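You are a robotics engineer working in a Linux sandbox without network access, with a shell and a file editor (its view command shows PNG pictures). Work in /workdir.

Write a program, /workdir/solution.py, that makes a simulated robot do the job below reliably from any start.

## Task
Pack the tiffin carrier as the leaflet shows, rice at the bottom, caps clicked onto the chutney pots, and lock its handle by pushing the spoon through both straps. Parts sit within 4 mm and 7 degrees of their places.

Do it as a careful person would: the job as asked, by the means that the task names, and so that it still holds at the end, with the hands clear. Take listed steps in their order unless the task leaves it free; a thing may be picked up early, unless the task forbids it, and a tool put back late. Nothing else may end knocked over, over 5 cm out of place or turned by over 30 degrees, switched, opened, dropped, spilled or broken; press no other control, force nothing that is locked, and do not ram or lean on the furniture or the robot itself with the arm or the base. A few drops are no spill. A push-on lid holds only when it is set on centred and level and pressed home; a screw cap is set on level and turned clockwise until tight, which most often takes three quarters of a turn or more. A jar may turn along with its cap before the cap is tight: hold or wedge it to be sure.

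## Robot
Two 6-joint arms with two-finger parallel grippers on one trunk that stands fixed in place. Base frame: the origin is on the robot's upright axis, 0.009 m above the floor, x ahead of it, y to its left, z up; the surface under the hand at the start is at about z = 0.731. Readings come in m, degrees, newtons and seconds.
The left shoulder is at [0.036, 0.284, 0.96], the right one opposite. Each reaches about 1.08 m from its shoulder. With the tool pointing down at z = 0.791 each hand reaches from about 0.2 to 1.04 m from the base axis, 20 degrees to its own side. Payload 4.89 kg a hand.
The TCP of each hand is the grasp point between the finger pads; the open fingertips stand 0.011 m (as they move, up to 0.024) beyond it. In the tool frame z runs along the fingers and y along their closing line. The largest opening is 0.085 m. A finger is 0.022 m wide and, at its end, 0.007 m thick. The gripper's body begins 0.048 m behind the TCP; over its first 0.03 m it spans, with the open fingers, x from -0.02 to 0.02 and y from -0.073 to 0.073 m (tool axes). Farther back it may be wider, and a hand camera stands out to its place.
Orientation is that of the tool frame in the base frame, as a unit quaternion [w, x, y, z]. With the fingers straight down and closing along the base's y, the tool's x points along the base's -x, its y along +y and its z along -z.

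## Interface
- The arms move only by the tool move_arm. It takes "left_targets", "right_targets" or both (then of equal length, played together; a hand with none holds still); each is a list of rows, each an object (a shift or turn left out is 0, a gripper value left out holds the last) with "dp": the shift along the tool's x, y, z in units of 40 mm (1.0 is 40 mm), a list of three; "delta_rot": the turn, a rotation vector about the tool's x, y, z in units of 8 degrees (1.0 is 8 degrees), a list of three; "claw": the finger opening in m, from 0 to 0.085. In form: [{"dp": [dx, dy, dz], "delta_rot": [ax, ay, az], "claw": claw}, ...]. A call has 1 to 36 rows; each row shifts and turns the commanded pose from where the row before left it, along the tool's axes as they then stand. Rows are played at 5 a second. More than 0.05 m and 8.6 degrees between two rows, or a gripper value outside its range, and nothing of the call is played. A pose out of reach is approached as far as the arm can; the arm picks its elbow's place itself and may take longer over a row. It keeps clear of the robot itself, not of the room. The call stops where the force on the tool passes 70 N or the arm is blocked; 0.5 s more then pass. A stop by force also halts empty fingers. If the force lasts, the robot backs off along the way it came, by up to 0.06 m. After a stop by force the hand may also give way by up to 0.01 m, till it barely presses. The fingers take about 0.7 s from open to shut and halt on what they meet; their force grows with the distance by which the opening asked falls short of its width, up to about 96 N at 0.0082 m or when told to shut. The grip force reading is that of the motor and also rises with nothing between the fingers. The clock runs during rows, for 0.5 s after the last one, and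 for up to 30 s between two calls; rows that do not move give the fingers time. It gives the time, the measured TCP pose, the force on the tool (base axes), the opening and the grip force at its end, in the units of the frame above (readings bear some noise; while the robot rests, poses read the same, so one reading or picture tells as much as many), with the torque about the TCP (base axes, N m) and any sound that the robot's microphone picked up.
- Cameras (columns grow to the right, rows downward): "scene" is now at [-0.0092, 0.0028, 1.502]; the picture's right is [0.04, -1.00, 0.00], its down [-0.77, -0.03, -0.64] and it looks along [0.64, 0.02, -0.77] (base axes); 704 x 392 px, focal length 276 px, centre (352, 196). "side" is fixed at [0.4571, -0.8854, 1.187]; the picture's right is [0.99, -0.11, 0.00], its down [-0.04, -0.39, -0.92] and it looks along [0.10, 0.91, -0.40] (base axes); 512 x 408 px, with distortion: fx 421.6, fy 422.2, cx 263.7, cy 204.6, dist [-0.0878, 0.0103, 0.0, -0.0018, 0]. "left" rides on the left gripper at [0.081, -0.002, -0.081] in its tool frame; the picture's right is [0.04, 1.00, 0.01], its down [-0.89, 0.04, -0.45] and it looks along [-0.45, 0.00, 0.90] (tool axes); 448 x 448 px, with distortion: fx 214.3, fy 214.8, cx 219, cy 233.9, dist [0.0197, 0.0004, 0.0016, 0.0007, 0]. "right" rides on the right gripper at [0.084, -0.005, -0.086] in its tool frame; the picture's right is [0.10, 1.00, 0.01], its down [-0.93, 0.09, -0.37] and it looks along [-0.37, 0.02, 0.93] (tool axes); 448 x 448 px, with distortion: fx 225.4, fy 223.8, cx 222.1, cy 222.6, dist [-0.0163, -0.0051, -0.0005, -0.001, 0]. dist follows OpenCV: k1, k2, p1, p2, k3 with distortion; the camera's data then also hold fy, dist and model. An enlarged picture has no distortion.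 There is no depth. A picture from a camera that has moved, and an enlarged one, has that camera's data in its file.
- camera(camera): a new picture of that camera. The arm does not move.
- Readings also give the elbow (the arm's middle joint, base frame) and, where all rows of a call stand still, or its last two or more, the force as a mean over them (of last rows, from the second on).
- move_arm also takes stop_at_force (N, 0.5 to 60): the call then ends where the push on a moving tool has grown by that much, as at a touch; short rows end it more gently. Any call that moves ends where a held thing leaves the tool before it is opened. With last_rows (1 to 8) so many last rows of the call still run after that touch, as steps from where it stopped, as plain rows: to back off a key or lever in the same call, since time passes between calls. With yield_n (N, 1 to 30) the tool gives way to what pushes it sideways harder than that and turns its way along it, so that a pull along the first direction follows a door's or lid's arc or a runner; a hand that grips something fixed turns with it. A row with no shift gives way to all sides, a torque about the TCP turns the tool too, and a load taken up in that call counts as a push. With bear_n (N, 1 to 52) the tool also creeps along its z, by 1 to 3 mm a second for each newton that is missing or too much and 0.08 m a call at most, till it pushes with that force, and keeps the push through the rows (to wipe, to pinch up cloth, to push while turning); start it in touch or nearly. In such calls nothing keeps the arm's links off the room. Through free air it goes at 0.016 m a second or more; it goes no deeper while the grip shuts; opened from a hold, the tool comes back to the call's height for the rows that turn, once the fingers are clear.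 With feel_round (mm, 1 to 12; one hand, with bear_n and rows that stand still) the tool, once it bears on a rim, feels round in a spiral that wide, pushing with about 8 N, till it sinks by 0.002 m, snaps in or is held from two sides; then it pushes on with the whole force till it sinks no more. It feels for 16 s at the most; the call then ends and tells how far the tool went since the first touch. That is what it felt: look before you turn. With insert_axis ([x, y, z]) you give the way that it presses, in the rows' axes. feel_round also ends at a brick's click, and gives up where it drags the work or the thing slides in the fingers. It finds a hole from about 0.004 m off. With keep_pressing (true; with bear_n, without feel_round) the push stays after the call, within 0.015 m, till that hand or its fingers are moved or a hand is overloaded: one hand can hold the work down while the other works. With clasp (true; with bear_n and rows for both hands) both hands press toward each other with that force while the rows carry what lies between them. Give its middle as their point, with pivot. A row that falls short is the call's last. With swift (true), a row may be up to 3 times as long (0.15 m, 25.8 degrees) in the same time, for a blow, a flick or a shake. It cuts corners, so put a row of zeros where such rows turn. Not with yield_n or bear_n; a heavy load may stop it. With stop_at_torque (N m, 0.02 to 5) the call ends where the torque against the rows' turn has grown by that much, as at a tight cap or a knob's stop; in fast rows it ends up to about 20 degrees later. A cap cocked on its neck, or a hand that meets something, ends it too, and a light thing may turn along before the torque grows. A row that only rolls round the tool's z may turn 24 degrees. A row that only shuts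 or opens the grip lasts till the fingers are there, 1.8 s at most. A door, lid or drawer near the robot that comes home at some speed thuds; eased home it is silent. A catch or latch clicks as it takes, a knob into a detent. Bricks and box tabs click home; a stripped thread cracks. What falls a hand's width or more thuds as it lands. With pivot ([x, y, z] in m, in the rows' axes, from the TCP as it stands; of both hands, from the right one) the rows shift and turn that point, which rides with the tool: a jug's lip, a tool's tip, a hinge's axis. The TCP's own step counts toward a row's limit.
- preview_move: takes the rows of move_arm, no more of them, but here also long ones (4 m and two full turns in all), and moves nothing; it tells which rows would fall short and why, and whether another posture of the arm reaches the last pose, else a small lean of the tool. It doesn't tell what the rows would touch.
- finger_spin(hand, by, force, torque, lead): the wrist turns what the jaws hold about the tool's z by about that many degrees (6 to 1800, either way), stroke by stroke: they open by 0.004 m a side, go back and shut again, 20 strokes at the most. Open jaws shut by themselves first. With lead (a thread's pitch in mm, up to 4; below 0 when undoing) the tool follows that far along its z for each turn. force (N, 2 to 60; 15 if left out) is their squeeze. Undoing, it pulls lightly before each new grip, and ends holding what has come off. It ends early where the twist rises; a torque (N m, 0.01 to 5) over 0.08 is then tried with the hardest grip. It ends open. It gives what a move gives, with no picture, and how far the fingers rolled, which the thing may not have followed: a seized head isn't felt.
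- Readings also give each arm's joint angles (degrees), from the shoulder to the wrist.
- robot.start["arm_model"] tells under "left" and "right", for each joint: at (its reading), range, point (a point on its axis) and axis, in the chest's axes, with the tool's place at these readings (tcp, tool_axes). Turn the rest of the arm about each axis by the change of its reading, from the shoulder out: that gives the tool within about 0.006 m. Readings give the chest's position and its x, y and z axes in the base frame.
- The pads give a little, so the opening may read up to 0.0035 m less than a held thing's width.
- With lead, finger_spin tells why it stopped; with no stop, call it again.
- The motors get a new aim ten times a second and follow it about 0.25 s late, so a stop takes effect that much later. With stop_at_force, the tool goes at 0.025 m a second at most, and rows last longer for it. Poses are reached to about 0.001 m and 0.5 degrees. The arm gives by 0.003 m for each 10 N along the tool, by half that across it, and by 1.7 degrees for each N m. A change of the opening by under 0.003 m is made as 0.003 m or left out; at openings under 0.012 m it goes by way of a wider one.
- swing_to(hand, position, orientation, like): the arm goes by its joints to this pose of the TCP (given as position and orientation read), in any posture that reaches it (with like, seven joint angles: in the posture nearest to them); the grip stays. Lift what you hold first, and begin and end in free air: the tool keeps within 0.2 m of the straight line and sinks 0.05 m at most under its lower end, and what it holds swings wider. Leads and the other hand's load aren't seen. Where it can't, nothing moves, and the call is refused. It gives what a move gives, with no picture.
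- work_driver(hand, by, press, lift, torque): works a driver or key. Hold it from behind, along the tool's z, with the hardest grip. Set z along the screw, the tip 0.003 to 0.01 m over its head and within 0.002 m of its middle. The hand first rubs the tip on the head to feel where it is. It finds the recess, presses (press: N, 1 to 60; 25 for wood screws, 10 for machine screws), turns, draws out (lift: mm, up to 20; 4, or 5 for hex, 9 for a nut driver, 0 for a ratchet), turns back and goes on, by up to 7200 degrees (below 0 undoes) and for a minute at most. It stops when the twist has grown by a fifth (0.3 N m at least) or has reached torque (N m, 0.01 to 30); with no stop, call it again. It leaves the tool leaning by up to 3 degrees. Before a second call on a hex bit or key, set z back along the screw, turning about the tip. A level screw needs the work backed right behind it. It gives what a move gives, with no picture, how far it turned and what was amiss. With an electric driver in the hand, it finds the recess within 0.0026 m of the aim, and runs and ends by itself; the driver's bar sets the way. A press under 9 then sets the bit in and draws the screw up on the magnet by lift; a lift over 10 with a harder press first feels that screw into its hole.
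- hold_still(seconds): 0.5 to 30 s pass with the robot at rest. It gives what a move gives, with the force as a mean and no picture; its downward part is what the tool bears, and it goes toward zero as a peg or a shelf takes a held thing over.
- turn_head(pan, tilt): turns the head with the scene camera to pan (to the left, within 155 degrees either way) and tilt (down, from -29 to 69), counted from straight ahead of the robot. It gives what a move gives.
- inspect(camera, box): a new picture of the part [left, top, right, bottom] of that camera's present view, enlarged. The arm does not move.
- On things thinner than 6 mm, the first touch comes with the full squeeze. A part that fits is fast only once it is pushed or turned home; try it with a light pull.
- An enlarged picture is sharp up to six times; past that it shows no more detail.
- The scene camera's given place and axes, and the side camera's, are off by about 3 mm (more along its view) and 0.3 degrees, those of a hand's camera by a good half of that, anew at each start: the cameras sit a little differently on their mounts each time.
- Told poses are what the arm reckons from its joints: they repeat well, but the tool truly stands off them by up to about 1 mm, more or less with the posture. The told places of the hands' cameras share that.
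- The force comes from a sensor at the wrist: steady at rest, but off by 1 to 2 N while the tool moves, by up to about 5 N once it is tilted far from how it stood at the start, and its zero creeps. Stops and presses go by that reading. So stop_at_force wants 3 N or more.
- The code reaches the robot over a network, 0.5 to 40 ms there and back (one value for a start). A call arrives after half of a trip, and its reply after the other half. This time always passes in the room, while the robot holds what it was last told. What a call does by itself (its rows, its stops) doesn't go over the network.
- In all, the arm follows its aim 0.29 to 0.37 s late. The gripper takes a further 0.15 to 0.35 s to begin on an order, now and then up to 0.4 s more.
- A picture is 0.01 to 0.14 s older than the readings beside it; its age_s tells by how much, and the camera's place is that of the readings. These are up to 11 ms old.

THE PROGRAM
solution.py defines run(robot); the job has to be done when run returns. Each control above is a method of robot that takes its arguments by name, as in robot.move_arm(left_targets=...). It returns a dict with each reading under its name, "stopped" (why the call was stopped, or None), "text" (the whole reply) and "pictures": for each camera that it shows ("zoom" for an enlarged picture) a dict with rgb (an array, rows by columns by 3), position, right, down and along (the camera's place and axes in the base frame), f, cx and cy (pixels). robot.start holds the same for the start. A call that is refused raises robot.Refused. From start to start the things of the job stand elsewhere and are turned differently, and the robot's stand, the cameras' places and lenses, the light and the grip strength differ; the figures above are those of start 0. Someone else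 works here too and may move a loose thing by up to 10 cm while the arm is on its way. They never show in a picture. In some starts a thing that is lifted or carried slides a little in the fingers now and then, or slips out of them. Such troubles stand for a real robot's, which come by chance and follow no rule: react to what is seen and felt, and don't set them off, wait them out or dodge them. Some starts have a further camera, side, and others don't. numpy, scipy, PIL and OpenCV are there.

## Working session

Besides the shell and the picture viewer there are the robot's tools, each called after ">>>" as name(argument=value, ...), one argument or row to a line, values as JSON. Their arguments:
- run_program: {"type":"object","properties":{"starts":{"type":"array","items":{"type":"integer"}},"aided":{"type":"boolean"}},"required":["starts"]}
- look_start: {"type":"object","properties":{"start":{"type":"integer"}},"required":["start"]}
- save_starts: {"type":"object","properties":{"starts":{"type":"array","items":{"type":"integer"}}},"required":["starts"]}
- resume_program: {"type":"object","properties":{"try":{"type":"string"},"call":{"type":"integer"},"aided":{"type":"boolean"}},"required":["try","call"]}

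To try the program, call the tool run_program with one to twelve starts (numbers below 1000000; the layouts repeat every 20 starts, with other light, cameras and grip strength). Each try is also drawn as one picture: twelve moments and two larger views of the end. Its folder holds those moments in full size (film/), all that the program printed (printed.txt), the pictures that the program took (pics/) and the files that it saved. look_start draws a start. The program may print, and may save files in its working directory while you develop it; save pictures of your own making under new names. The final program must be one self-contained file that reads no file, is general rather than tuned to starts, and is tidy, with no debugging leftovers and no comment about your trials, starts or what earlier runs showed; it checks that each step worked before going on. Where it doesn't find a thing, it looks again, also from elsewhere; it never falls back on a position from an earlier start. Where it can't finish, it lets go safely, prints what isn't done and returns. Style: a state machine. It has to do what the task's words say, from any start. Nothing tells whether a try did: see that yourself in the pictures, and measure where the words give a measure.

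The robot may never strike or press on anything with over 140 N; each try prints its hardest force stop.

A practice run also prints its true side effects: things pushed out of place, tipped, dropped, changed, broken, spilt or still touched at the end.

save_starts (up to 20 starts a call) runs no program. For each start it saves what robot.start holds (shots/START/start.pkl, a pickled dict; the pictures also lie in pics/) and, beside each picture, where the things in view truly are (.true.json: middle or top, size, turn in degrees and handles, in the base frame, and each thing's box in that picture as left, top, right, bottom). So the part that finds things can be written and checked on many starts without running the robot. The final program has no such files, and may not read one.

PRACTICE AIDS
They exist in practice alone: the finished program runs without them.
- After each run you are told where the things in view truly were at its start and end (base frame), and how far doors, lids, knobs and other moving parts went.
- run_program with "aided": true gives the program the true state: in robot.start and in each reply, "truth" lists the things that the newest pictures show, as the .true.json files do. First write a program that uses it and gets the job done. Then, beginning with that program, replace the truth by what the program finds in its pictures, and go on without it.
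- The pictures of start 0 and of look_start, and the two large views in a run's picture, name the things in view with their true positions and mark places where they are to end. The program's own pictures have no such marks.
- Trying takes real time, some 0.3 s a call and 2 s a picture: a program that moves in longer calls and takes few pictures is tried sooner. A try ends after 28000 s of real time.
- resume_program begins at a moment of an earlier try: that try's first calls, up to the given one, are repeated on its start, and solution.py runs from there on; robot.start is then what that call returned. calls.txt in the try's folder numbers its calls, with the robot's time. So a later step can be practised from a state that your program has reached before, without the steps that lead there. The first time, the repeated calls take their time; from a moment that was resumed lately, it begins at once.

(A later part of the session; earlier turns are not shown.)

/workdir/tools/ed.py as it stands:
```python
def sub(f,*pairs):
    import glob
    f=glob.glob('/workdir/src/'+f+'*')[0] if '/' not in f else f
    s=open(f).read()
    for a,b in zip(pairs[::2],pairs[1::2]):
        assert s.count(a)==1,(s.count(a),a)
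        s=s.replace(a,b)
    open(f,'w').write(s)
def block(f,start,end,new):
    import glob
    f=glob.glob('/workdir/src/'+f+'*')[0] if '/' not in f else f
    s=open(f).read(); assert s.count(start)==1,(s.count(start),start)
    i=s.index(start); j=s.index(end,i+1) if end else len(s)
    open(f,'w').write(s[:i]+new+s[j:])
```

>>> run_program(
  starts=[260,261,262,263,264,265,266,267,268,269,270,271],
)

```text
start 260: the program ran to its end; ended at 1256 s after 654 calls; force stops 0; side effects: none; picture: runs/073_start260/film.png
truly, at the start (base frame, m): lemon rice tin middle [0.543, 0.198, 0.765], turned 90.0 degrees; quartered tiffin tin middle [0.547, -0.185, 0.765], turned 28.0 degrees; green lined tiffin tin middle [0.72, 0.209, 0.765], turned 128.0 degrees; small idli middle [0.508, -0.338, 0.753], turned -135.0 degrees; small idli middle [0.495, 0.426, 0.742], turned -145.0 degrees; small idli middle [0.628, 0.367, 0.753], turned -174.0 degrees; small idli middle [0.794, 0.386, 0.745], turned 47.0 degrees; chutney pot middle [0.68, 0.393, 0.756], turned 78.0 degrees; laddu middle [0.62, 0.148, 0.758], turned 24.0 degrees; chutney pot middle [0.681, -0.281, 0.756], turned -163.0 degrees; laddu middle [0.646, -0.071, 0.758], turned -7.0 degrees; tiffin lid middle [0.711, -0.173, 0.751], turned -32.0 degrees; tiffin carrier handle middle [0.578, 0.012, 0.77], turned -68.0 degrees; long locking spoon middle [0.511, 0.021, 0.755], turned -88.0 degrees; blue pot cap middle [0.616, -0.292, 0.748], turned 21.0 degrees; blue pot cap middle [0.801, -0.325, 0.744], turned -14.0 degrees
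truly, at the end (base frame, m): lemon rice tin middle [0.696, 0.032, 0.769], turned 93.0 degrees; quartered tiffin tin middle [0.697, 0.032, 0.812], turned 93.0 degrees; green lined tiffin tin middle [0.696, 0.032, 0.855], turned 93.0 degrees; small idli middle [0.719, 0.061, 0.804], turned 89.0 degrees; small idli middle [0.669, 0.058, 0.804], turned -97.0 degrees; small idli middle [0.722, 0.01, 0.804], turned -82.0 degrees; small idli middle [0.67, 0.005, 0.804], turned 92.0 degrees; chutney pot middle [0.664, 0.03, 0.849], turned 140.0 degrees; laddu middle [0.697, -0.007, 0.852], turned -16.0 degrees; chutney pot middle [0.728, 0.032, 0.849], turned -71.0 degrees; laddu middle [0.695, 0.071, 0.852], turned -19.0 degrees; tiffin lid middle [0.697, 0.033, 0.883], turned -15.0 degrees; tiffin carrier handle middle [0.696, 0.031, 0.92], turned 93.0 degrees; long locking spoon middle [0.696, 0.013, 0.898], turned -87.0 degrees; blue pot cap middle [0.728, 0.032, 0.862], turned 9.0 degrees; blue pot cap middle [0.664, 0.03, 0.862], turned 17.0 degrees
green tin: it doesn't sit right
laddu 2: it isn't where it was last seen
The tiffin carrier is packed and locked.

start 261: the program ran to its end; ended at 1275 s after 645 calls; force stops 0; side effects: none; picture: runs/073_start261/film.png
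truly, at the start (base frame, m): lemon rice tin middle [0.649, 0.208, 0.783], turned -71.0 degrees; quartered tiffin tin middle [0.457, 0.22, 0.783], turned -168.0 degrees; green lined tiffin tin middle [0.485, -0.179, 0.783], turned 122.0 degrees; small idli middle [0.61, -0.339, 0.77], turned -23.0 degrees; small idli middle [0.509, 0.431, 0.758], turned -25.0 degrees; small idli middle [0.425, 0.422, 0.758], turned 84.0 degrees; small idli middle [0.656, 0.356, 0.77], turned -153.0 degrees; chutney pot middle [0.426, -0.288, 0.773], turned 44.0 degrees; laddu middle [0.459, 0.322, 0.775], turned 148.0 degrees; chutney pot middle [0.406, 0.328, 0.773], turned -51.0 degrees; laddu middle [0.55, -0.11, 0.775], turned 137.0 degrees; tiffin lid middle [0.648, -0.151, 0.768], turned -67.0 degrees; tiffin carrier handle middle [0.503, 0.027, 0.787], turned 101.0 degrees; long locking spoon middle [0.434, 0.004, 0.772], turned -87.0 degrees; blue pot cap middle [0.526, -0.343, 0.764], turned 69.0 degrees; blue pot cap middle [0.76, -0.3, 0.759], turned 166.0 degrees
truly, at the end (base frame, m): lemon rice tin middle [0.629, 0.016, 0.787], turned -86.0 degrees; quartered tiffin tin middle [0.629, 0.016, 0.831], turned -86.0 degrees; green lined tiffin tin middle [0.629, 0.017, 0.876], turned 94.0 degrees; small idli middle [0.655, 0.045, 0.823], turned -109.0 degrees; small idli middle [0.657, -0.007, 0.823], turned 16.0 degrees; small idli middle [0.603, -0.013, 0.823], turned 38.0 degrees; small idli middle [0.6, 0.041, 0.823], turned 166.0 degrees; chutney pot middle [0.596, 0.013, 0.87], turned 19.0 degrees; laddu middle [0.625, 0.056, 0.873], turned 168.0 degrees; chutney pot middle [0.663, 0.018, 0.87], turned -17.0 degrees; laddu middle [0.632, -0.025, 0.873],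 turned 50.0 degrees; tiffin lid middle [0.629, 0.015, 0.906], turned -48.0 degrees; tiffin carrier handle middle [0.629, 0.016, 0.944], turned 94.0 degrees; long locking spoon middle [0.63, -0.003, 0.921], turned -86.0 degrees; blue pot cap middle [0.663, 0.018, 0.884], turned 88.0 degrees; blue pot cap middle [0.596, 0.013, 0.884], turned 174.0 degrees
The tiffin carrier is packed and locked.

start 262: the program ran to its end; ended at 1237 s after 665 calls; force stops 0; side effects: none; picture: runs/073_start262/film.png
truly, at the start (base frame, m): lemon rice tin middle [0.495, 0.153, 0.768], turned 82.0 degrees; quartered tiffin tin middle [0.475, -0.233, 0.768], turned 64.0 degrees; green lined tiffin tin middle [0.668, 0.16, 0.768], turned 144.0 degrees; small idli middle [0.442, 0.345, 0.756], turned -31.0 degrees; small idli middle [0.527, 0.361, 0.75], turned -15.0 degrees; small idli middle [0.635, 0.369, 0.745], turned -146.0 degrees; small idli middle [0.727, 0.318, 0.756], turned 69.0 degrees; chutney pot middle [0.439, -0.348, 0.759], turned 17.0 degrees; laddu middle [0.58, 0.091, 0.761], turned 0.0 degrees; chutney pot middle [0.579, -0.336, 0.759], turned -58.0 degrees; laddu middle [0.573, -0.129, 0.761], turned -75.0 degrees; tiffin lid middle [0.642, -0.212, 0.754], turned -21.0 degrees; tiffin carrier handle middle [0.517, -0.04, 0.772], turned 105.0 degrees; long locking spoon middle [0.45, -0.019, 0.758], turned -93.0 degrees; blue pot cap middle [0.52, -0.345, 0.751], turned 137.0 degrees; blue pot cap middle [0.774, -0.371, 0.739], turned -42.0 degrees
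truly, at the end (base frame, m): lemon rice tin middle [0.631, -0.03, 0.772], turned 87.0 degrees; quartered tiffin tin middle [0.631, -0.03, 0.815], turned 86.0 degrees; green lined tiffin tin middle [0.631, -0.03, 0.858], turned 86.0 degrees; small idli middle [0.653, -0.056, 0.806], turned 27.0 degrees; small idli middle [0.604, -0.055, 0.806], turned 159.0 degrees; small idli middle [0.659, -0.005, 0.806], turned 165.0 degrees; small idli middle [0.606, -0.002, 0.806], turned 169.0 degrees; chutney pot middle [0.599, -0.029, 0.852], turned 105.0 degrees; laddu middle [0.634, 0.008, 0.854], turned -3.0 degrees; chutney pot middle [0.662, -0.034, 0.852], turned 42.0 degrees; laddu middle [0.627, -0.071, 0.854], turned 100.0 degrees; tiffin lid middle [0.631, -0.031, 0.886], turned -10.0 degrees; tiffin carrier handle middle [0.631, -0.031, 0.922], turned 87.0 degrees; long locking spoon middle [0.63, -0.048, 0.9], turned -93.0 degrees; blue pot cap middle [0.599, -0.029, 0.865], turned 103.0 degrees; blue pot cap middle [0.662, -0.034, 0.865], turned -18.0 degrees
idli 4: it doesn't sit right
The tiffin carrier is packed and locked.

start 263: the program ran to its end; ended at 1305 s after 654 calls; force stops 0; side effects: none; picture: runs/073_start263/film.png
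truly, at the start (base frame, m): lemon rice tin middle [0.48, 0.201, 0.774], turned -151.0 degrees; quartered tiffin tin middle [0.641, 0.242, 0.774], turned -109.0 degrees; green lined tiffin tin middle [0.511, -0.198, 0.774], turned 35.0 degrees; small idli middle [0.659, -0.3, 0.761], turned 7.0 degrees; small idli middle [0.468, 0.42, 0.749], turned 100.0 degrees; small idli middle [0.584, 0.422, 0.754], turned 77.0 degrees; small idli middle [0.723, 0.389, 0.752], turned 38.0 degrees; chutney pot middle [0.461, -0.324, 0.764], turned 85.0 degrees; laddu middle [0.56, 0.111, 0.766], turned 169.0 degrees; chutney pot middle [0.406, 0.358, 0.764], turned 147.0 degrees; laddu middle [0.397, 0.034, 0.755], turned -111.0 degrees; tiffin lid middle [0.673, -0.174, 0.759], turned 82.0 degrees; tiffin carrier handle middle [0.508, 0.005, 0.778], turned -89.0 degrees; long locking spoon middle [0.462, 0.012, 0.763], turned -87.0 degrees; blue pot cap middle [0.574, -0.292, 0.756], turned 33.0 degrees; blue pot cap middle [0.797, -0.379, 0.744], turned -91.0 degrees
truly, at the end (base frame, m): lemon rice tin middle [0.643, 0.034, 0.777], turned -85.0 degrees; quartered tiffin tin middle [0.644, 0.034, 0.821], turned -85.0 degrees; green lined tiffin tin middle [0.644, 0.032, 0.864], turned 95.0 degrees; small idli middle [0.673, 0.01, 0.812], turned 179.0 degrees; small idli middle [0.668, 0.063, 0.812], turned 73.0 degrees; small idli middle [0.615, 0.056, 0.812], turned 150.0 degrees; small idli middle [0.62, 0.007, 0.812], turned 74.0 degrees; chutney pot middle [0.676, 0.035, 0.859], turned 45.0 degrees; laddu middle [0.64, 0.073, 0.861], turned -49.0 degrees; chutney pot middle [0.612, 0.029, 0.859], turned -178.0 degrees; laddu middle [0.647, -0.008, 0.861], turned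 -15.0 degrees; tiffin lid middle [0.643, 0.032, 0.893], turned 117.0 degrees; tiffin carrier handle middle [0.643, 0.033, 0.93], turned -85.0 degrees; long locking spoon middle [0.645, 0.013, 0.908], turned -84.0 degrees; blue pot cap middle [0.612, 0.029, 0.872], turned 53.0 degrees; blue pot cap middle [0.676, 0.035, 0.872], turned -71.0 degrees
rice tin: the fingers met something
The tiffin carrier is packed and locked.

start 264: the program ran to its end; ended at 1325 s after 677 calls; force stops 0; side effects: none; picture: runs/073_start264/film.png
truly, at the start (base frame, m): lemon rice tin middle [0.57, 0.215, 0.777], turned -141.0 degrees; quartered tiffin tin middle [0.521, -0.196, 0.777], turned -20.0 degrees; green lined tiffin tin middle [0.747, 0.207, 0.777], turned -19.0 degrees; small idli middle [0.509, 0.352, 0.764], turned 118.0 degrees; small idli middle [0.636, 0.413, 0.757], turned 74.0 degrees; small idli middle [0.705, 0.381, 0.764], turned -6.0 degrees; small idli middle [0.821, 0.31, 0.764], turned -93.0 degrees; chutney pot middle [0.467, -0.305, 0.767], turned -5.0 degrees; laddu middle [0.584, 0.323, 0.769], turned 13.0 degrees; chutney pot middle [0.626, -0.362, 0.767], turned 163.0 degrees; laddu middle [0.614, -0.068, 0.769], turned -96.0 degrees; tiffin lid middle [0.687, -0.224, 0.762], turned -166.0 degrees; tiffin carrier handle middle [0.566, -0.007, 0.781], turned 74.0 degrees; long locking spoon middle [0.506, 0.026, 0.767], turned -91.0 degrees; blue pot cap middle [0.547, -0.303, 0.759], turned -21.0 degrees; blue pot cap middle [0.706, -0.359, 0.759], turned -122.0 degrees
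truly, at the end (base frame, m): lemon rice tin middle [0.698, 0.004, 0.781], turned -96.0 degrees; quartered tiffin tin middle [0.698, 0.005, 0.825], turned -95.0 degrees; green lined tiffin tin middle [0.699, 0.005, 0.869], turned -95.0 degrees; small idli middle [0.721, -0.023, 0.816], turned -156.0 degrees; small idli middle [0.669, -0.018, 0.816], turned -110.0 degrees; small idli middle [0.728, 0.029, 0.816], turned 75.0 degrees; small idli middle [0.675, 0.034, 0.816], turned 127.0 degrees; chutney pot middle [0.732, 0.003, 0.863], turned 95.0 degrees; laddu middle [0.694, -0.037, 0.866], turned 7.0 degrees; chutney pot middle [0.667, 0.009, 0.863], turned -113.0 degrees; laddu middle [0.702, 0.044, 0.866], turned -10.0 degrees; tiffin lid middle [0.699, 0.004, 0.899], turned -172.0 degrees; tiffin carrier handle middle [0.698, 0.003, 0.936], turned 84.0 degrees; long locking spoon middle [0.696, -0.014, 0.913], turned -96.0 degrees; blue pot cap middle [0.667, 0.009, 0.877], turned 34.0 degrees; blue pot cap middle [0.732, 0.003, 0.877], turned -67.0 degrees
rice tin: it doesn't sit right
idli 1: it doesn't sit right
The tiffin carrier is packed and locked.

start 265: the program ran to its end; ended at 1251 s after 657 calls; force stops 0; side effects: none; picture: runs/073_start265/film.png
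truly, at the start (base frame, m): lemon rice tin middle [0.478, -0.23, 0.771], turned -167.0 degrees; quartered tiffin tin middle [0.69, 0.157, 0.771], turned -160.0 degrees; green lined tiffin tin middle [0.52, 0.187, 0.771], turned 151.0 degrees; small idli middle [0.46, 0.279, 0.758], turned -97.0 degrees; small idli middle [0.582, 0.383, 0.747], turned -87.0 degrees; small idli middle [0.65, 0.373, 0.747], turned 112.0 degrees; small idli middle [0.808, 0.288, 0.747], turned -108.0 degrees; chutney pot middle [0.434, -0.382, 0.761], turned 151.0 degrees; laddu middle [0.582, 0.079, 0.763], turned -25.0 degrees; chutney pot middle [0.593, -0.386, 0.761], turned 23.0 degrees; laddu middle [0.554, -0.15, 0.763], turned -151.0 degrees; tiffin lid middle [0.639, -0.236, 0.756], turned -1.0 degrees; tiffin carrier handle middle [0.509, -0.052, 0.775], turned 80.0 degrees; long locking spoon middle [0.464, -0.02, 0.761], turned -96.0 degrees; blue pot cap middle [0.5, -0.341, 0.753], turned -93.0 degrees; blue pot cap middle [0.766, -0.411, 0.741], turned -167.0 degrees
truly, at the end (base frame, m): lemon rice tin middle [0.652, -0.037, 0.775], turned -95.0 degrees; quartered tiffin tin middle [0.651, -0.036, 0.819], turned -95.0 degrees; green lined tiffin tin middle [0.653, -0.036, 0.863], turned 84.0 degrees; small idli middle [0.681, -0.011, 0.81], turned -160.0 degrees; small idli middle [0.674, -0.064, 0.81], turned -42.0 degrees; small idli middle [0.628, -0.006, 0.81], turned 149.0 degrees; small idli middle [0.623, -0.061, 0.81], turned -68.0 degrees; chutney pot middle [0.684, -0.04, 0.857], turned 116.0 degrees; laddu middle [0.649, -0.076, 0.86], turned -33.0 degrees; chutney pot middle [0.62, -0.032, 0.857], turned 78.0 degrees; laddu middle [0.657, 0.003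, 0.86], turned -111.0 degrees; tiffin lid middle [0.653, -0.037, 0.892], turned -7.0 degrees; tiffin carrier handle middle [0.652, -0.037, 0.929], turned 85.0 degrees; long locking spoon middle [0.65, -0.054, 0.907], turned -95.0 degrees; blue pot cap middle [0.62, -0.032, 0.87], turned -98.0 degrees; blue pot cap middle [0.684, -0.04, 0.87], turned 172.0 degrees
laddu 1: it has moved
The tiffin carrier is packed and locked.

start 266: the program ran to its end; ended at 1370 s after 685 calls; force stops 0; side effects: none; picture: runs/073_start266/film.png
truly, at the start (base frame, m): lemon rice tin middle [0.552, -0.161, 0.781], turned 86.0 degrees; quartered tiffin tin middle [0.733, 0.249, 0.781], turned -160.0 degrees; green lined tiffin tin middle [0.558, 0.243, 0.781], turned -35.0 degrees; small idli middle [0.631, 0.437, 0.756], turned 143.0 degrees; small idli middle [0.483, 0.35, 0.768], turned -149.0 degrees; small idli middle [0.787, 0.368, 0.768], turned -2.0 degrees; small idli middle [0.772, 0.43, 0.759], turned 106.0 degrees; chutney pot middle [0.516, -0.282, 0.771], turned 149.0 degrees; laddu middle [0.659, 0.115, 0.773], turned -91.0 degrees; chutney pot middle [0.695, -0.337, 0.771], turned 130.0 degrees; laddu middle [0.621, -0.072, 0.773], turned -172.0 degrees; tiffin lid middle [0.711, -0.177, 0.766], turned 114.0 degrees; tiffin carrier handle middle [0.591, 0.045, 0.785], turned 90.0 degrees; long locking spoon middle [0.516, 0.028, 0.77], turned -88.0 degrees; blue pot cap middle [0.589, -0.282, 0.763], turned 75.0 degrees; blue pot cap middle [0.896, -0.221, 0.751], turned 75.0 degrees
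truly, at the end (base frame, m): lemon rice tin middle [0.711, 0.027, 0.785], turned 90.0 degrees; quartered tiffin tin middle [0.711, 0.026, 0.829], turned -91.0 degrees; green lined tiffin tin middle [0.711, 0.027, 0.873], turned -90.0 degrees; small idli middle [0.738, 0.053, 0.82], turned 113.0 degrees; small idli middle [0.736, 0.001, 0.82], turned -89.0 degrees; small idli middle [0.685, 0.055, 0.82], turned 178.0 degrees; small idli middle [0.684, -0.001, 0.82], turned -121.0 degrees; chutney pot middle [0.745, 0.026, 0.867], turned 117.0 degrees; laddu middle [0.711, -0.013, 0.87], turned -120.0 degrees; chutney pot middle [0.678, 0.027, 0.867], turned 174.0 degrees; laddu middle [0.711, 0.067, 0.87], turned -68.0 degrees; tiffin lid middle [0.711, 0.026, 0.902], turned 144.0 degrees; tiffin carrier handle middle [0.711, 0.026, 0.94], turned 90.0 degrees; long locking spoon middle [0.71, 0.007, 0.917], turned -90.0 degrees; blue pot cap middle [0.678, 0.027, 0.88], turned 150.0 degrees; blue pot cap middle [0.745, 0.026, 0.88], turned -76.0 degrees
idli 4: it doesn't sit right
pot 2: it slipped
The tiffin carrier is packed and locked.

start 267: the program ran to its end; ended at 1306 s after 660 calls; force stops 0; side effects: none; picture: runs/073_start267/film.png
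truly, at the start (base frame, m): lemon rice tin middle [0.668, 0.177, 0.772], turned 48.0 degrees; quartered tiffin tin middle [0.538, -0.248, 0.772], turned -88.0 degrees; green lined tiffin tin middle [0.5, 0.172, 0.772], turned 95.0 degrees; small idli middle [0.742, 0.369, 0.758], turned 52.0 degrees; small idli middle [0.607, 0.345, 0.758], turned -39.0 degrees; small idli middle [0.45, 0.336, 0.758], turned -90.0 degrees; small idli middle [0.496, -0.352, 0.758], turned 84.0 degrees; chutney pot middle [0.579, 0.293, 0.761], turned 8.0 degrees; laddu middle [0.584, 0.076, 0.764], turned -22.0 degrees; chutney pot middle [0.708, -0.352, 0.761], turned 81.0 degrees; laddu middle [0.61, -0.113, 0.764], turned 94.0 degrees; tiffin lid middle [0.721, -0.229, 0.756], turned -24.0 degrees; tiffin carrier handle middle [0.534, -0.027, 0.776], turned 109.0 degrees; long locking spoon middle [0.487, -0.035, 0.761], turned -82.0 degrees; blue pot cap middle [0.556, -0.379, 0.753], turned 20.0 degrees; blue pot cap middle [0.876, -0.273, 0.741], turned 13.0 degrees
truly, at the end (base frame, m): lemon rice tin middle [0.68, -0.025, 0.776], turned 91.0 degrees; quartered tiffin tin middle [0.68, -0.026, 0.822], turned -90.0 degrees; green lined tiffin tin middle [0.68, -0.026, 0.867], turned 90.0 degrees; small idli middle [0.707, 0.004, 0.813], turned 9.0 degrees; small idli middle [0.653, -0.054, 0.813], turned -38.0 degrees; small idli middle [0.71, -0.053, 0.813], turned 0.0 degrees; small idli middle [0.652, 0.003, 0.813], turned 54.0 degrees; chutney pot middle [0.648, -0.025, 0.861], turned -82.0 degrees; laddu middle [0.68, -0.067, 0.864], turned -20.0 degrees; chutney pot middle [0.713, -0.026, 0.861], turned 141.0 degrees; laddu middle [0.68, 0.013, 0.864], turned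 152.0 degrees; tiffin lid middle [0.68, -0.026, 0.898], turned -9.0 degrees; tiffin carrier handle middle [0.68, -0.026, 0.937], turned 91.0 degrees; long locking spoon middle [0.679, -0.045, 0.913], turned -89.0 degrees; blue pot cap middle [0.713, -0.026, 0.875], turned 65.0 degrees; blue pot cap middle [0.648, -0.025, 0.875], turned -139.0 degrees
idli 2: it doesn't sit right
cap 1: it has moved
The tiffin carrier is packed and locked.

start 268: the program ran to its end; ended at 1262 s after 686 calls; force stops 0; side effects: none; picture: runs/073_start268/film.png
truly, at the start (base frame, m): lemon rice tin middle [0.457, -0.111, 0.78], turned 111.0 degrees; quartered tiffin tin middle [0.419, 0.287, 0.78], turned -82.0 degrees; green lined tiffin tin middle [0.62, 0.332, 0.78], turned 129.0 degrees; small idli middle [0.437, 0.509, 0.756], turned -81.0 degrees; small idli middle [0.5, 0.474, 0.767], turned -115.0 degrees; small idli middle [0.614, 0.517, 0.756], turned -40.0 degrees; small idli middle [0.437, -0.269, 0.767], turned -30.0 degrees; chutney pot middle [0.421, 0.411, 0.77], turned 77.0 degrees; laddu middle [0.554, 0.204, 0.772], turned -47.0 degrees; chutney pot middle [0.625, -0.204, 0.77], turned -133.0 degrees; laddu middle [0.552, 0.009, 0.772], turned -86.0 degrees; tiffin lid middle [0.621, -0.068, 0.765], turned -53.0 degrees; tiffin carrier handle middle [0.471, 0.087, 0.784], turned -83.0 degrees; long locking spoon middle [0.417, 0.097, 0.77], turned -86.0 degrees; blue pot cap middle [0.505, -0.22, 0.762], turned -160.0 degrees; blue pot cap middle [0.69, -0.317, 0.751], turned -21.0 degrees
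truly, at the end (base frame, m): lemon rice tin middle [0.601, 0.111, 0.784], turned 94.0 degrees; quartered tiffin tin middle [0.601, 0.112, 0.827], turned -86.0 degrees; green lined tiffin tin middle [0.603, 0.113, 0.871], turned 94.0 degrees; small idli middle [0.575, 0.135, 0.819], turned 150.0 degrees; small idli middle [0.628, 0.089, 0.819], turned -105.0 degrees; small idli middle [0.578, 0.084, 0.819], turned 96.0 degrees; small idli middle [0.626, 0.138, 0.819], turned 2.0 degrees; chutney pot middle [0.57, 0.11, 0.865], turned 125.0 degrees; laddu middle [0.604, 0.074, 0.867], turned -91.0 degrees; chutney pot middle [0.635, 0.115, 0.865], turned -70.0 degrees; laddu middle [0.6, 0.153, 0.867], turned -81.0 degrees; tiffin lid middle [0.602, 0.113, 0.9], turned -33.0 degrees; tiffin carrier handle middle [0.601, 0.113, 0.936], turned -86.0 degrees; long locking spoon middle [0.602, 0.094, 0.914], turned -86.0 degrees; blue pot cap middle [0.57, 0.11, 0.878], turned -171.0 degrees; blue pot cap middle [0.635, 0.115, 0.878], turned 28.0 degrees
The tiffin carrier is packed and locked.

start 269: the program ran to its end; ended at 1297 s after 655 calls; force stops 0; side effects: none; picture: runs/073_start269/film.png
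truly, at the start (base frame, m): lemon rice tin middle [0.668, 0.2, 0.776], turned -122.0 degrees; quartered tiffin tin middle [0.61, -0.234, 0.776], turned 163.0 degrees; green lined tiffin tin middle [0.831, 0.16, 0.776], turned -172.0 degrees; small idli middle [0.639, 0.365, 0.762], turned 137.0 degrees; small idli middle [0.798, 0.281, 0.762], turned 35.0 degrees; small idli middle [0.751, 0.346, 0.762], turned 59.0 degrees; small idli middle [0.578, -0.34, 0.762], turned -49.0 degrees; chutney pot middle [0.88, 0.331, 0.765], turned 35.0 degrees; laddu middle [0.716, 0.071, 0.768], turned -99.0 degrees; chutney pot middle [0.731, -0.396, 0.765], turned -110.0 degrees; laddu middle [0.707, -0.125, 0.768], turned -119.0 degrees; tiffin lid middle [0.802, -0.258, 0.76], turned 147.0 degrees; tiffin carrier handle middle [0.668, 0.032, 0.78], turned -75.0 degrees; long locking spoon middle [0.601, -0.023, 0.765], turned -94.0 degrees; blue pot cap middle [0.643, -0.39, 0.757], turned 178.0 degrees; blue pot cap middle [0.926, -0.359, 0.745], turned 169.0 degrees
truly, at the end (base frame, m): lemon rice tin middle [0.804, -0.04, 0.78], turned -96.0 degrees; quartered tiffin tin middle [0.805, -0.04, 0.826], turned 84.0 degrees; green lined tiffin tin middle [0.805, -0.041, 0.871], turned -96.0 degrees; small idli middle [0.831, -0.069, 0.817], turned 148.0 degrees; small idli middle [0.837, -0.015, 0.817], turned 162.0 degrees; small idli middle [0.779, -0.009, 0.817], turned 99.0 degrees; small idli middle [0.775, -0.066, 0.817], turned 5.0 degrees; chutney pot middle [0.772, -0.038, 0.865], turned -121.0 degrees; laddu middle [0.8, -0.083, 0.868], turned 149.0 degrees; chutney pot middle [0.839, -0.044, 0.865], turned -161.0 degrees; laddu middle [0.809, 0.0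, 0.868], turned -124.0 degrees; tiffin lid middle [0.804, -0.041, 0.902], turned 156.0 degrees; tiffin carrier handle middle [0.803, -0.041, 0.94], turned -95.0 degrees; long locking spoon middle [0.802, -0.056, 0.917], turned -96.0 degrees; blue pot cap middle [0.772, -0.038, 0.879], turned -67.0 degrees; blue pot cap middle [0.839, -0.044, 0.879], turned 148.0 degrees
The tiffin carrier is packed and locked.

start 270: the program ran to its end; ended at 1284 s after 650 calls; force stops 0; side effects: none; picture: runs/073_start270/film.png
truly, at the start (base frame, m): lemon rice tin middle [0.557, -0.229, 0.776], turned -36.0 degrees; quartered tiffin tin middle [0.747, 0.192, 0.776], turned -54.0 degrees; green lined tiffin tin middle [0.559, 0.211, 0.776], turned -14.0 degrees; small idli middle [0.496, 0.415, 0.752], turned -43.0 degrees; small idli middle [0.584, 0.352, 0.763], turned -118.0 degrees; small idli middle [0.7, -0.318, 0.763], turned -58.0 degrees; small idli middle [0.725, 0.413, 0.752], turned -102.0 degrees; chutney pot middle [0.532, -0.327, 0.766], turned 87.0 degrees; laddu middle [0.663, 0.137, 0.769], turned 59.0 degrees; chutney pot middle [0.698, 0.325, 0.766], turned 178.0 degrees; laddu middle [0.482, -0.032, 0.757], turned 68.0 degrees; tiffin lid middle [0.723, -0.193, 0.761], turned 28.0 degrees; tiffin carrier handle middle [0.61, -0.008, 0.781], turned -101.0 degrees; long locking spoon middle [0.544, -0.002, 0.766], turned -95.0 degrees; blue pot cap middle [0.637, -0.344, 0.758], turned -49.0 degrees; blue pot cap middle [0.796, -0.374, 0.758], turned -49.0 degrees
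truly, at the end (base frame, m): lemon rice tin middle [0.73, 0.003, 0.78], turned -88.0 degrees; quartered tiffin tin middle [0.731, 0.004, 0.824], turned -88.0 degrees; green lined tiffin tin middle [0.73, 0.003, 0.869], turned -87.0 degrees; small idli middle [0.759, -0.02, 0.816], turned 2.0 degrees; small idli middle [0.755, 0.034, 0.816], turned -111.0 degrees; small idli middle [0.702, 0.03, 0.816], turned -133.0 degrees; small idli middle [0.704, -0.025, 0.816], turned -145.0 degrees; chutney pot middle [0.763, 0.003, 0.863], turned 45.0 degrees; laddu middle [0.732, -0.037, 0.865], turned 64.0 degrees; chutney pot middle [0.697, 0.002, 0.863], turned 76.0 degrees; laddu middle [0.728, 0.043, 0.865], turned -19.0 degrees; tiffin lid middle [0.731, 0.004, 0.898], turned 15.0 degrees; tiffin carrier handle middle [0.73, 0.004, 0.936], turned -88.0 degrees; long locking spoon middle [0.731, -0.015, 0.913], turned -88.0 degrees; blue pot cap middle [0.697, 0.002, 0.876], turned -17.0 degrees; blue pot cap middle [0.763, 0.003, 0.876], turned -47.0 degrees
The tiffin carrier is packed and locked.

start 271: the program ran to its end; ended at 1361 s after 689 calls; force stops 0; side effects: none; picture: runs/073_start271/film.png
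truly, at the start (base frame, m): lemon rice tin middle [0.619, -0.161, 0.779], turned 62.0 degrees; quartered tiffin tin middle [0.577, 0.194, 0.779], turned -65.0 degrees; green lined tiffin tin middle [0.739, 0.205, 0.779], turned -87.0 degrees; small idli middle [0.592, -0.334, 0.766], turned -52.0 degrees; small idli middle [0.794, 0.444, 0.755], turned -77.0 degrees; small idli middle [0.694, 0.431, 0.755], turned -113.0 degrees; small idli middle [0.618, 0.371, 0.766], turned 149.0 degrees; chutney pot middle [0.51, 0.345, 0.769], turned 40.0 degrees; laddu middle [0.677, 0.106, 0.771], turned -110.0 degrees; chutney pot middle [0.727, -0.298, 0.769], turned -11.0 degrees; laddu middle [0.474, 0.047, 0.758], turned 110.0 degrees; tiffin lid middle [0.778, -0.187, 0.764], turned -101.0 degrees; tiffin carrier handle middle [0.617, 0.037, 0.783], turned -60.0 degrees; long locking spoon middle [0.566, 0.013, 0.768], turned -72.0 degrees; blue pot cap middle [0.659, -0.329, 0.761], turned -85.0 degrees; blue pot cap middle [0.929, -0.228, 0.749], turned -84.0 degrees
truly, at the end (base frame, m): lemon rice tin middle [0.75, 0.03, 0.783], turned 95.0 degrees; quartered tiffin tin middle [0.75, 0.031, 0.826], turned -85.0 degrees; green lined tiffin tin middle [0.751, 0.03, 0.87], turned -85.0 degrees; small idli middle [0.721, 0.055, 0.818], turned 73.0 degrees; small idli middle [0.727, 0.0, 0.818], turned -118.0 degrees; small idli middle [0.775, 0.061, 0.818], turned -139.0 degrees; small idli middle [0.777, 0.008, 0.818], turned -153.0 degrees; chutney pot middle [0.719, 0.028, 0.864], turned 75.0 degrees; laddu middle [0.746, 0.07, 0.867], turned 30.0 degrees; chutney pot middle [0.783, 0.034, 0.864], turned 68.0 degrees; laddu middle [0.754, -0.01, 0.867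], turned 50.0 degrees; tiffin lid middle [0.75, 0.03, 0.899], turned -66.0 degrees; tiffin carrier handle middle [0.75, 0.029, 0.936], turned -85.0 degrees; long locking spoon middle [0.751, 0.012, 0.914], turned -85.0 degrees; blue pot cap middle [0.719, 0.028, 0.877], turned -64.0 degrees; blue pot cap middle [0.783, 0.034, 0.877], turned -108.0 degrees
cap 2: it has moved
cap 2: it isn't where it was last seen
laddu 2: it was set aside for a better grip
The tiffin carrier is packed and locked.
```

```bash
cd /workdir && cp solution.py tmp/solution073.py && cat tools/e.py && cat runs/073_start260/printed.txt && tail -3 runs/073_start260/calls.txt
```

```text
# python tools/e.py RUN.. : final true offsets of each part from its seat (aided runs)
import sys; sys.path.insert(0,'/workdir/tools')
from d import *
allv={}
for r in sorted(sum((glob.glob('/workdir/runs/'+a+'*') for a in sys.argv[1:]),[])):
    L=pickle.load(open(r+'/log.pkl','rb')); s=L[1][-1]['scale']; o={}
    for F in L[1]:
        if F['who']!='check': continue
        T=[(kind_of(t['name']),tpose(t)) for t in F['truth'] or [] if t['size'][0]<.26]
        one=lambda k:next((p for kk,p in T if kk is k),None)
        for k,b in ((QUARTERED_TIN,RICE_TIN),(GREEN_TIN,RICE_TIN),(LID,RICE_TIN),(IDLI,QUARTERED_TIN),(POT,GREEN_TIN),(LADDU,GREEN_TIN),(HANDLE,RICE_TIN),(SPOON,HANDLE)):
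            B=one(b)
            if not B: continue
            seats=[(B@turn(z=y)@st.seat.scaled(s)).p for st in STEPS if st.kind is k for y in (0,180)]
            e=[min(apart(p.p,q) for q in seats) for kk,p in T if kk is k]
            e=[x for x in e if x<15]
            if len(e)==len(seats)//2: o[k.name]=e
    print(r[14:],' '.join('%s %s'%(k[:4],'/'.join('%.1f'%x for x in v)) for k,v in o.items()))
    for k,v in o.items(): allv.setdefault(k,[]).extend(v)
for k,v in allv.items(): print(k,len(v),np.percentile(v,[50,90,97,100]).round(1))
green tin: it doesn't sit right
laddu 2: it isn't where it was last seen
The tiffin carrier is packed and locked.
652 1251.4 s move_arm
653 1251.4 s inspect
654 1255.5 s move_arm
```

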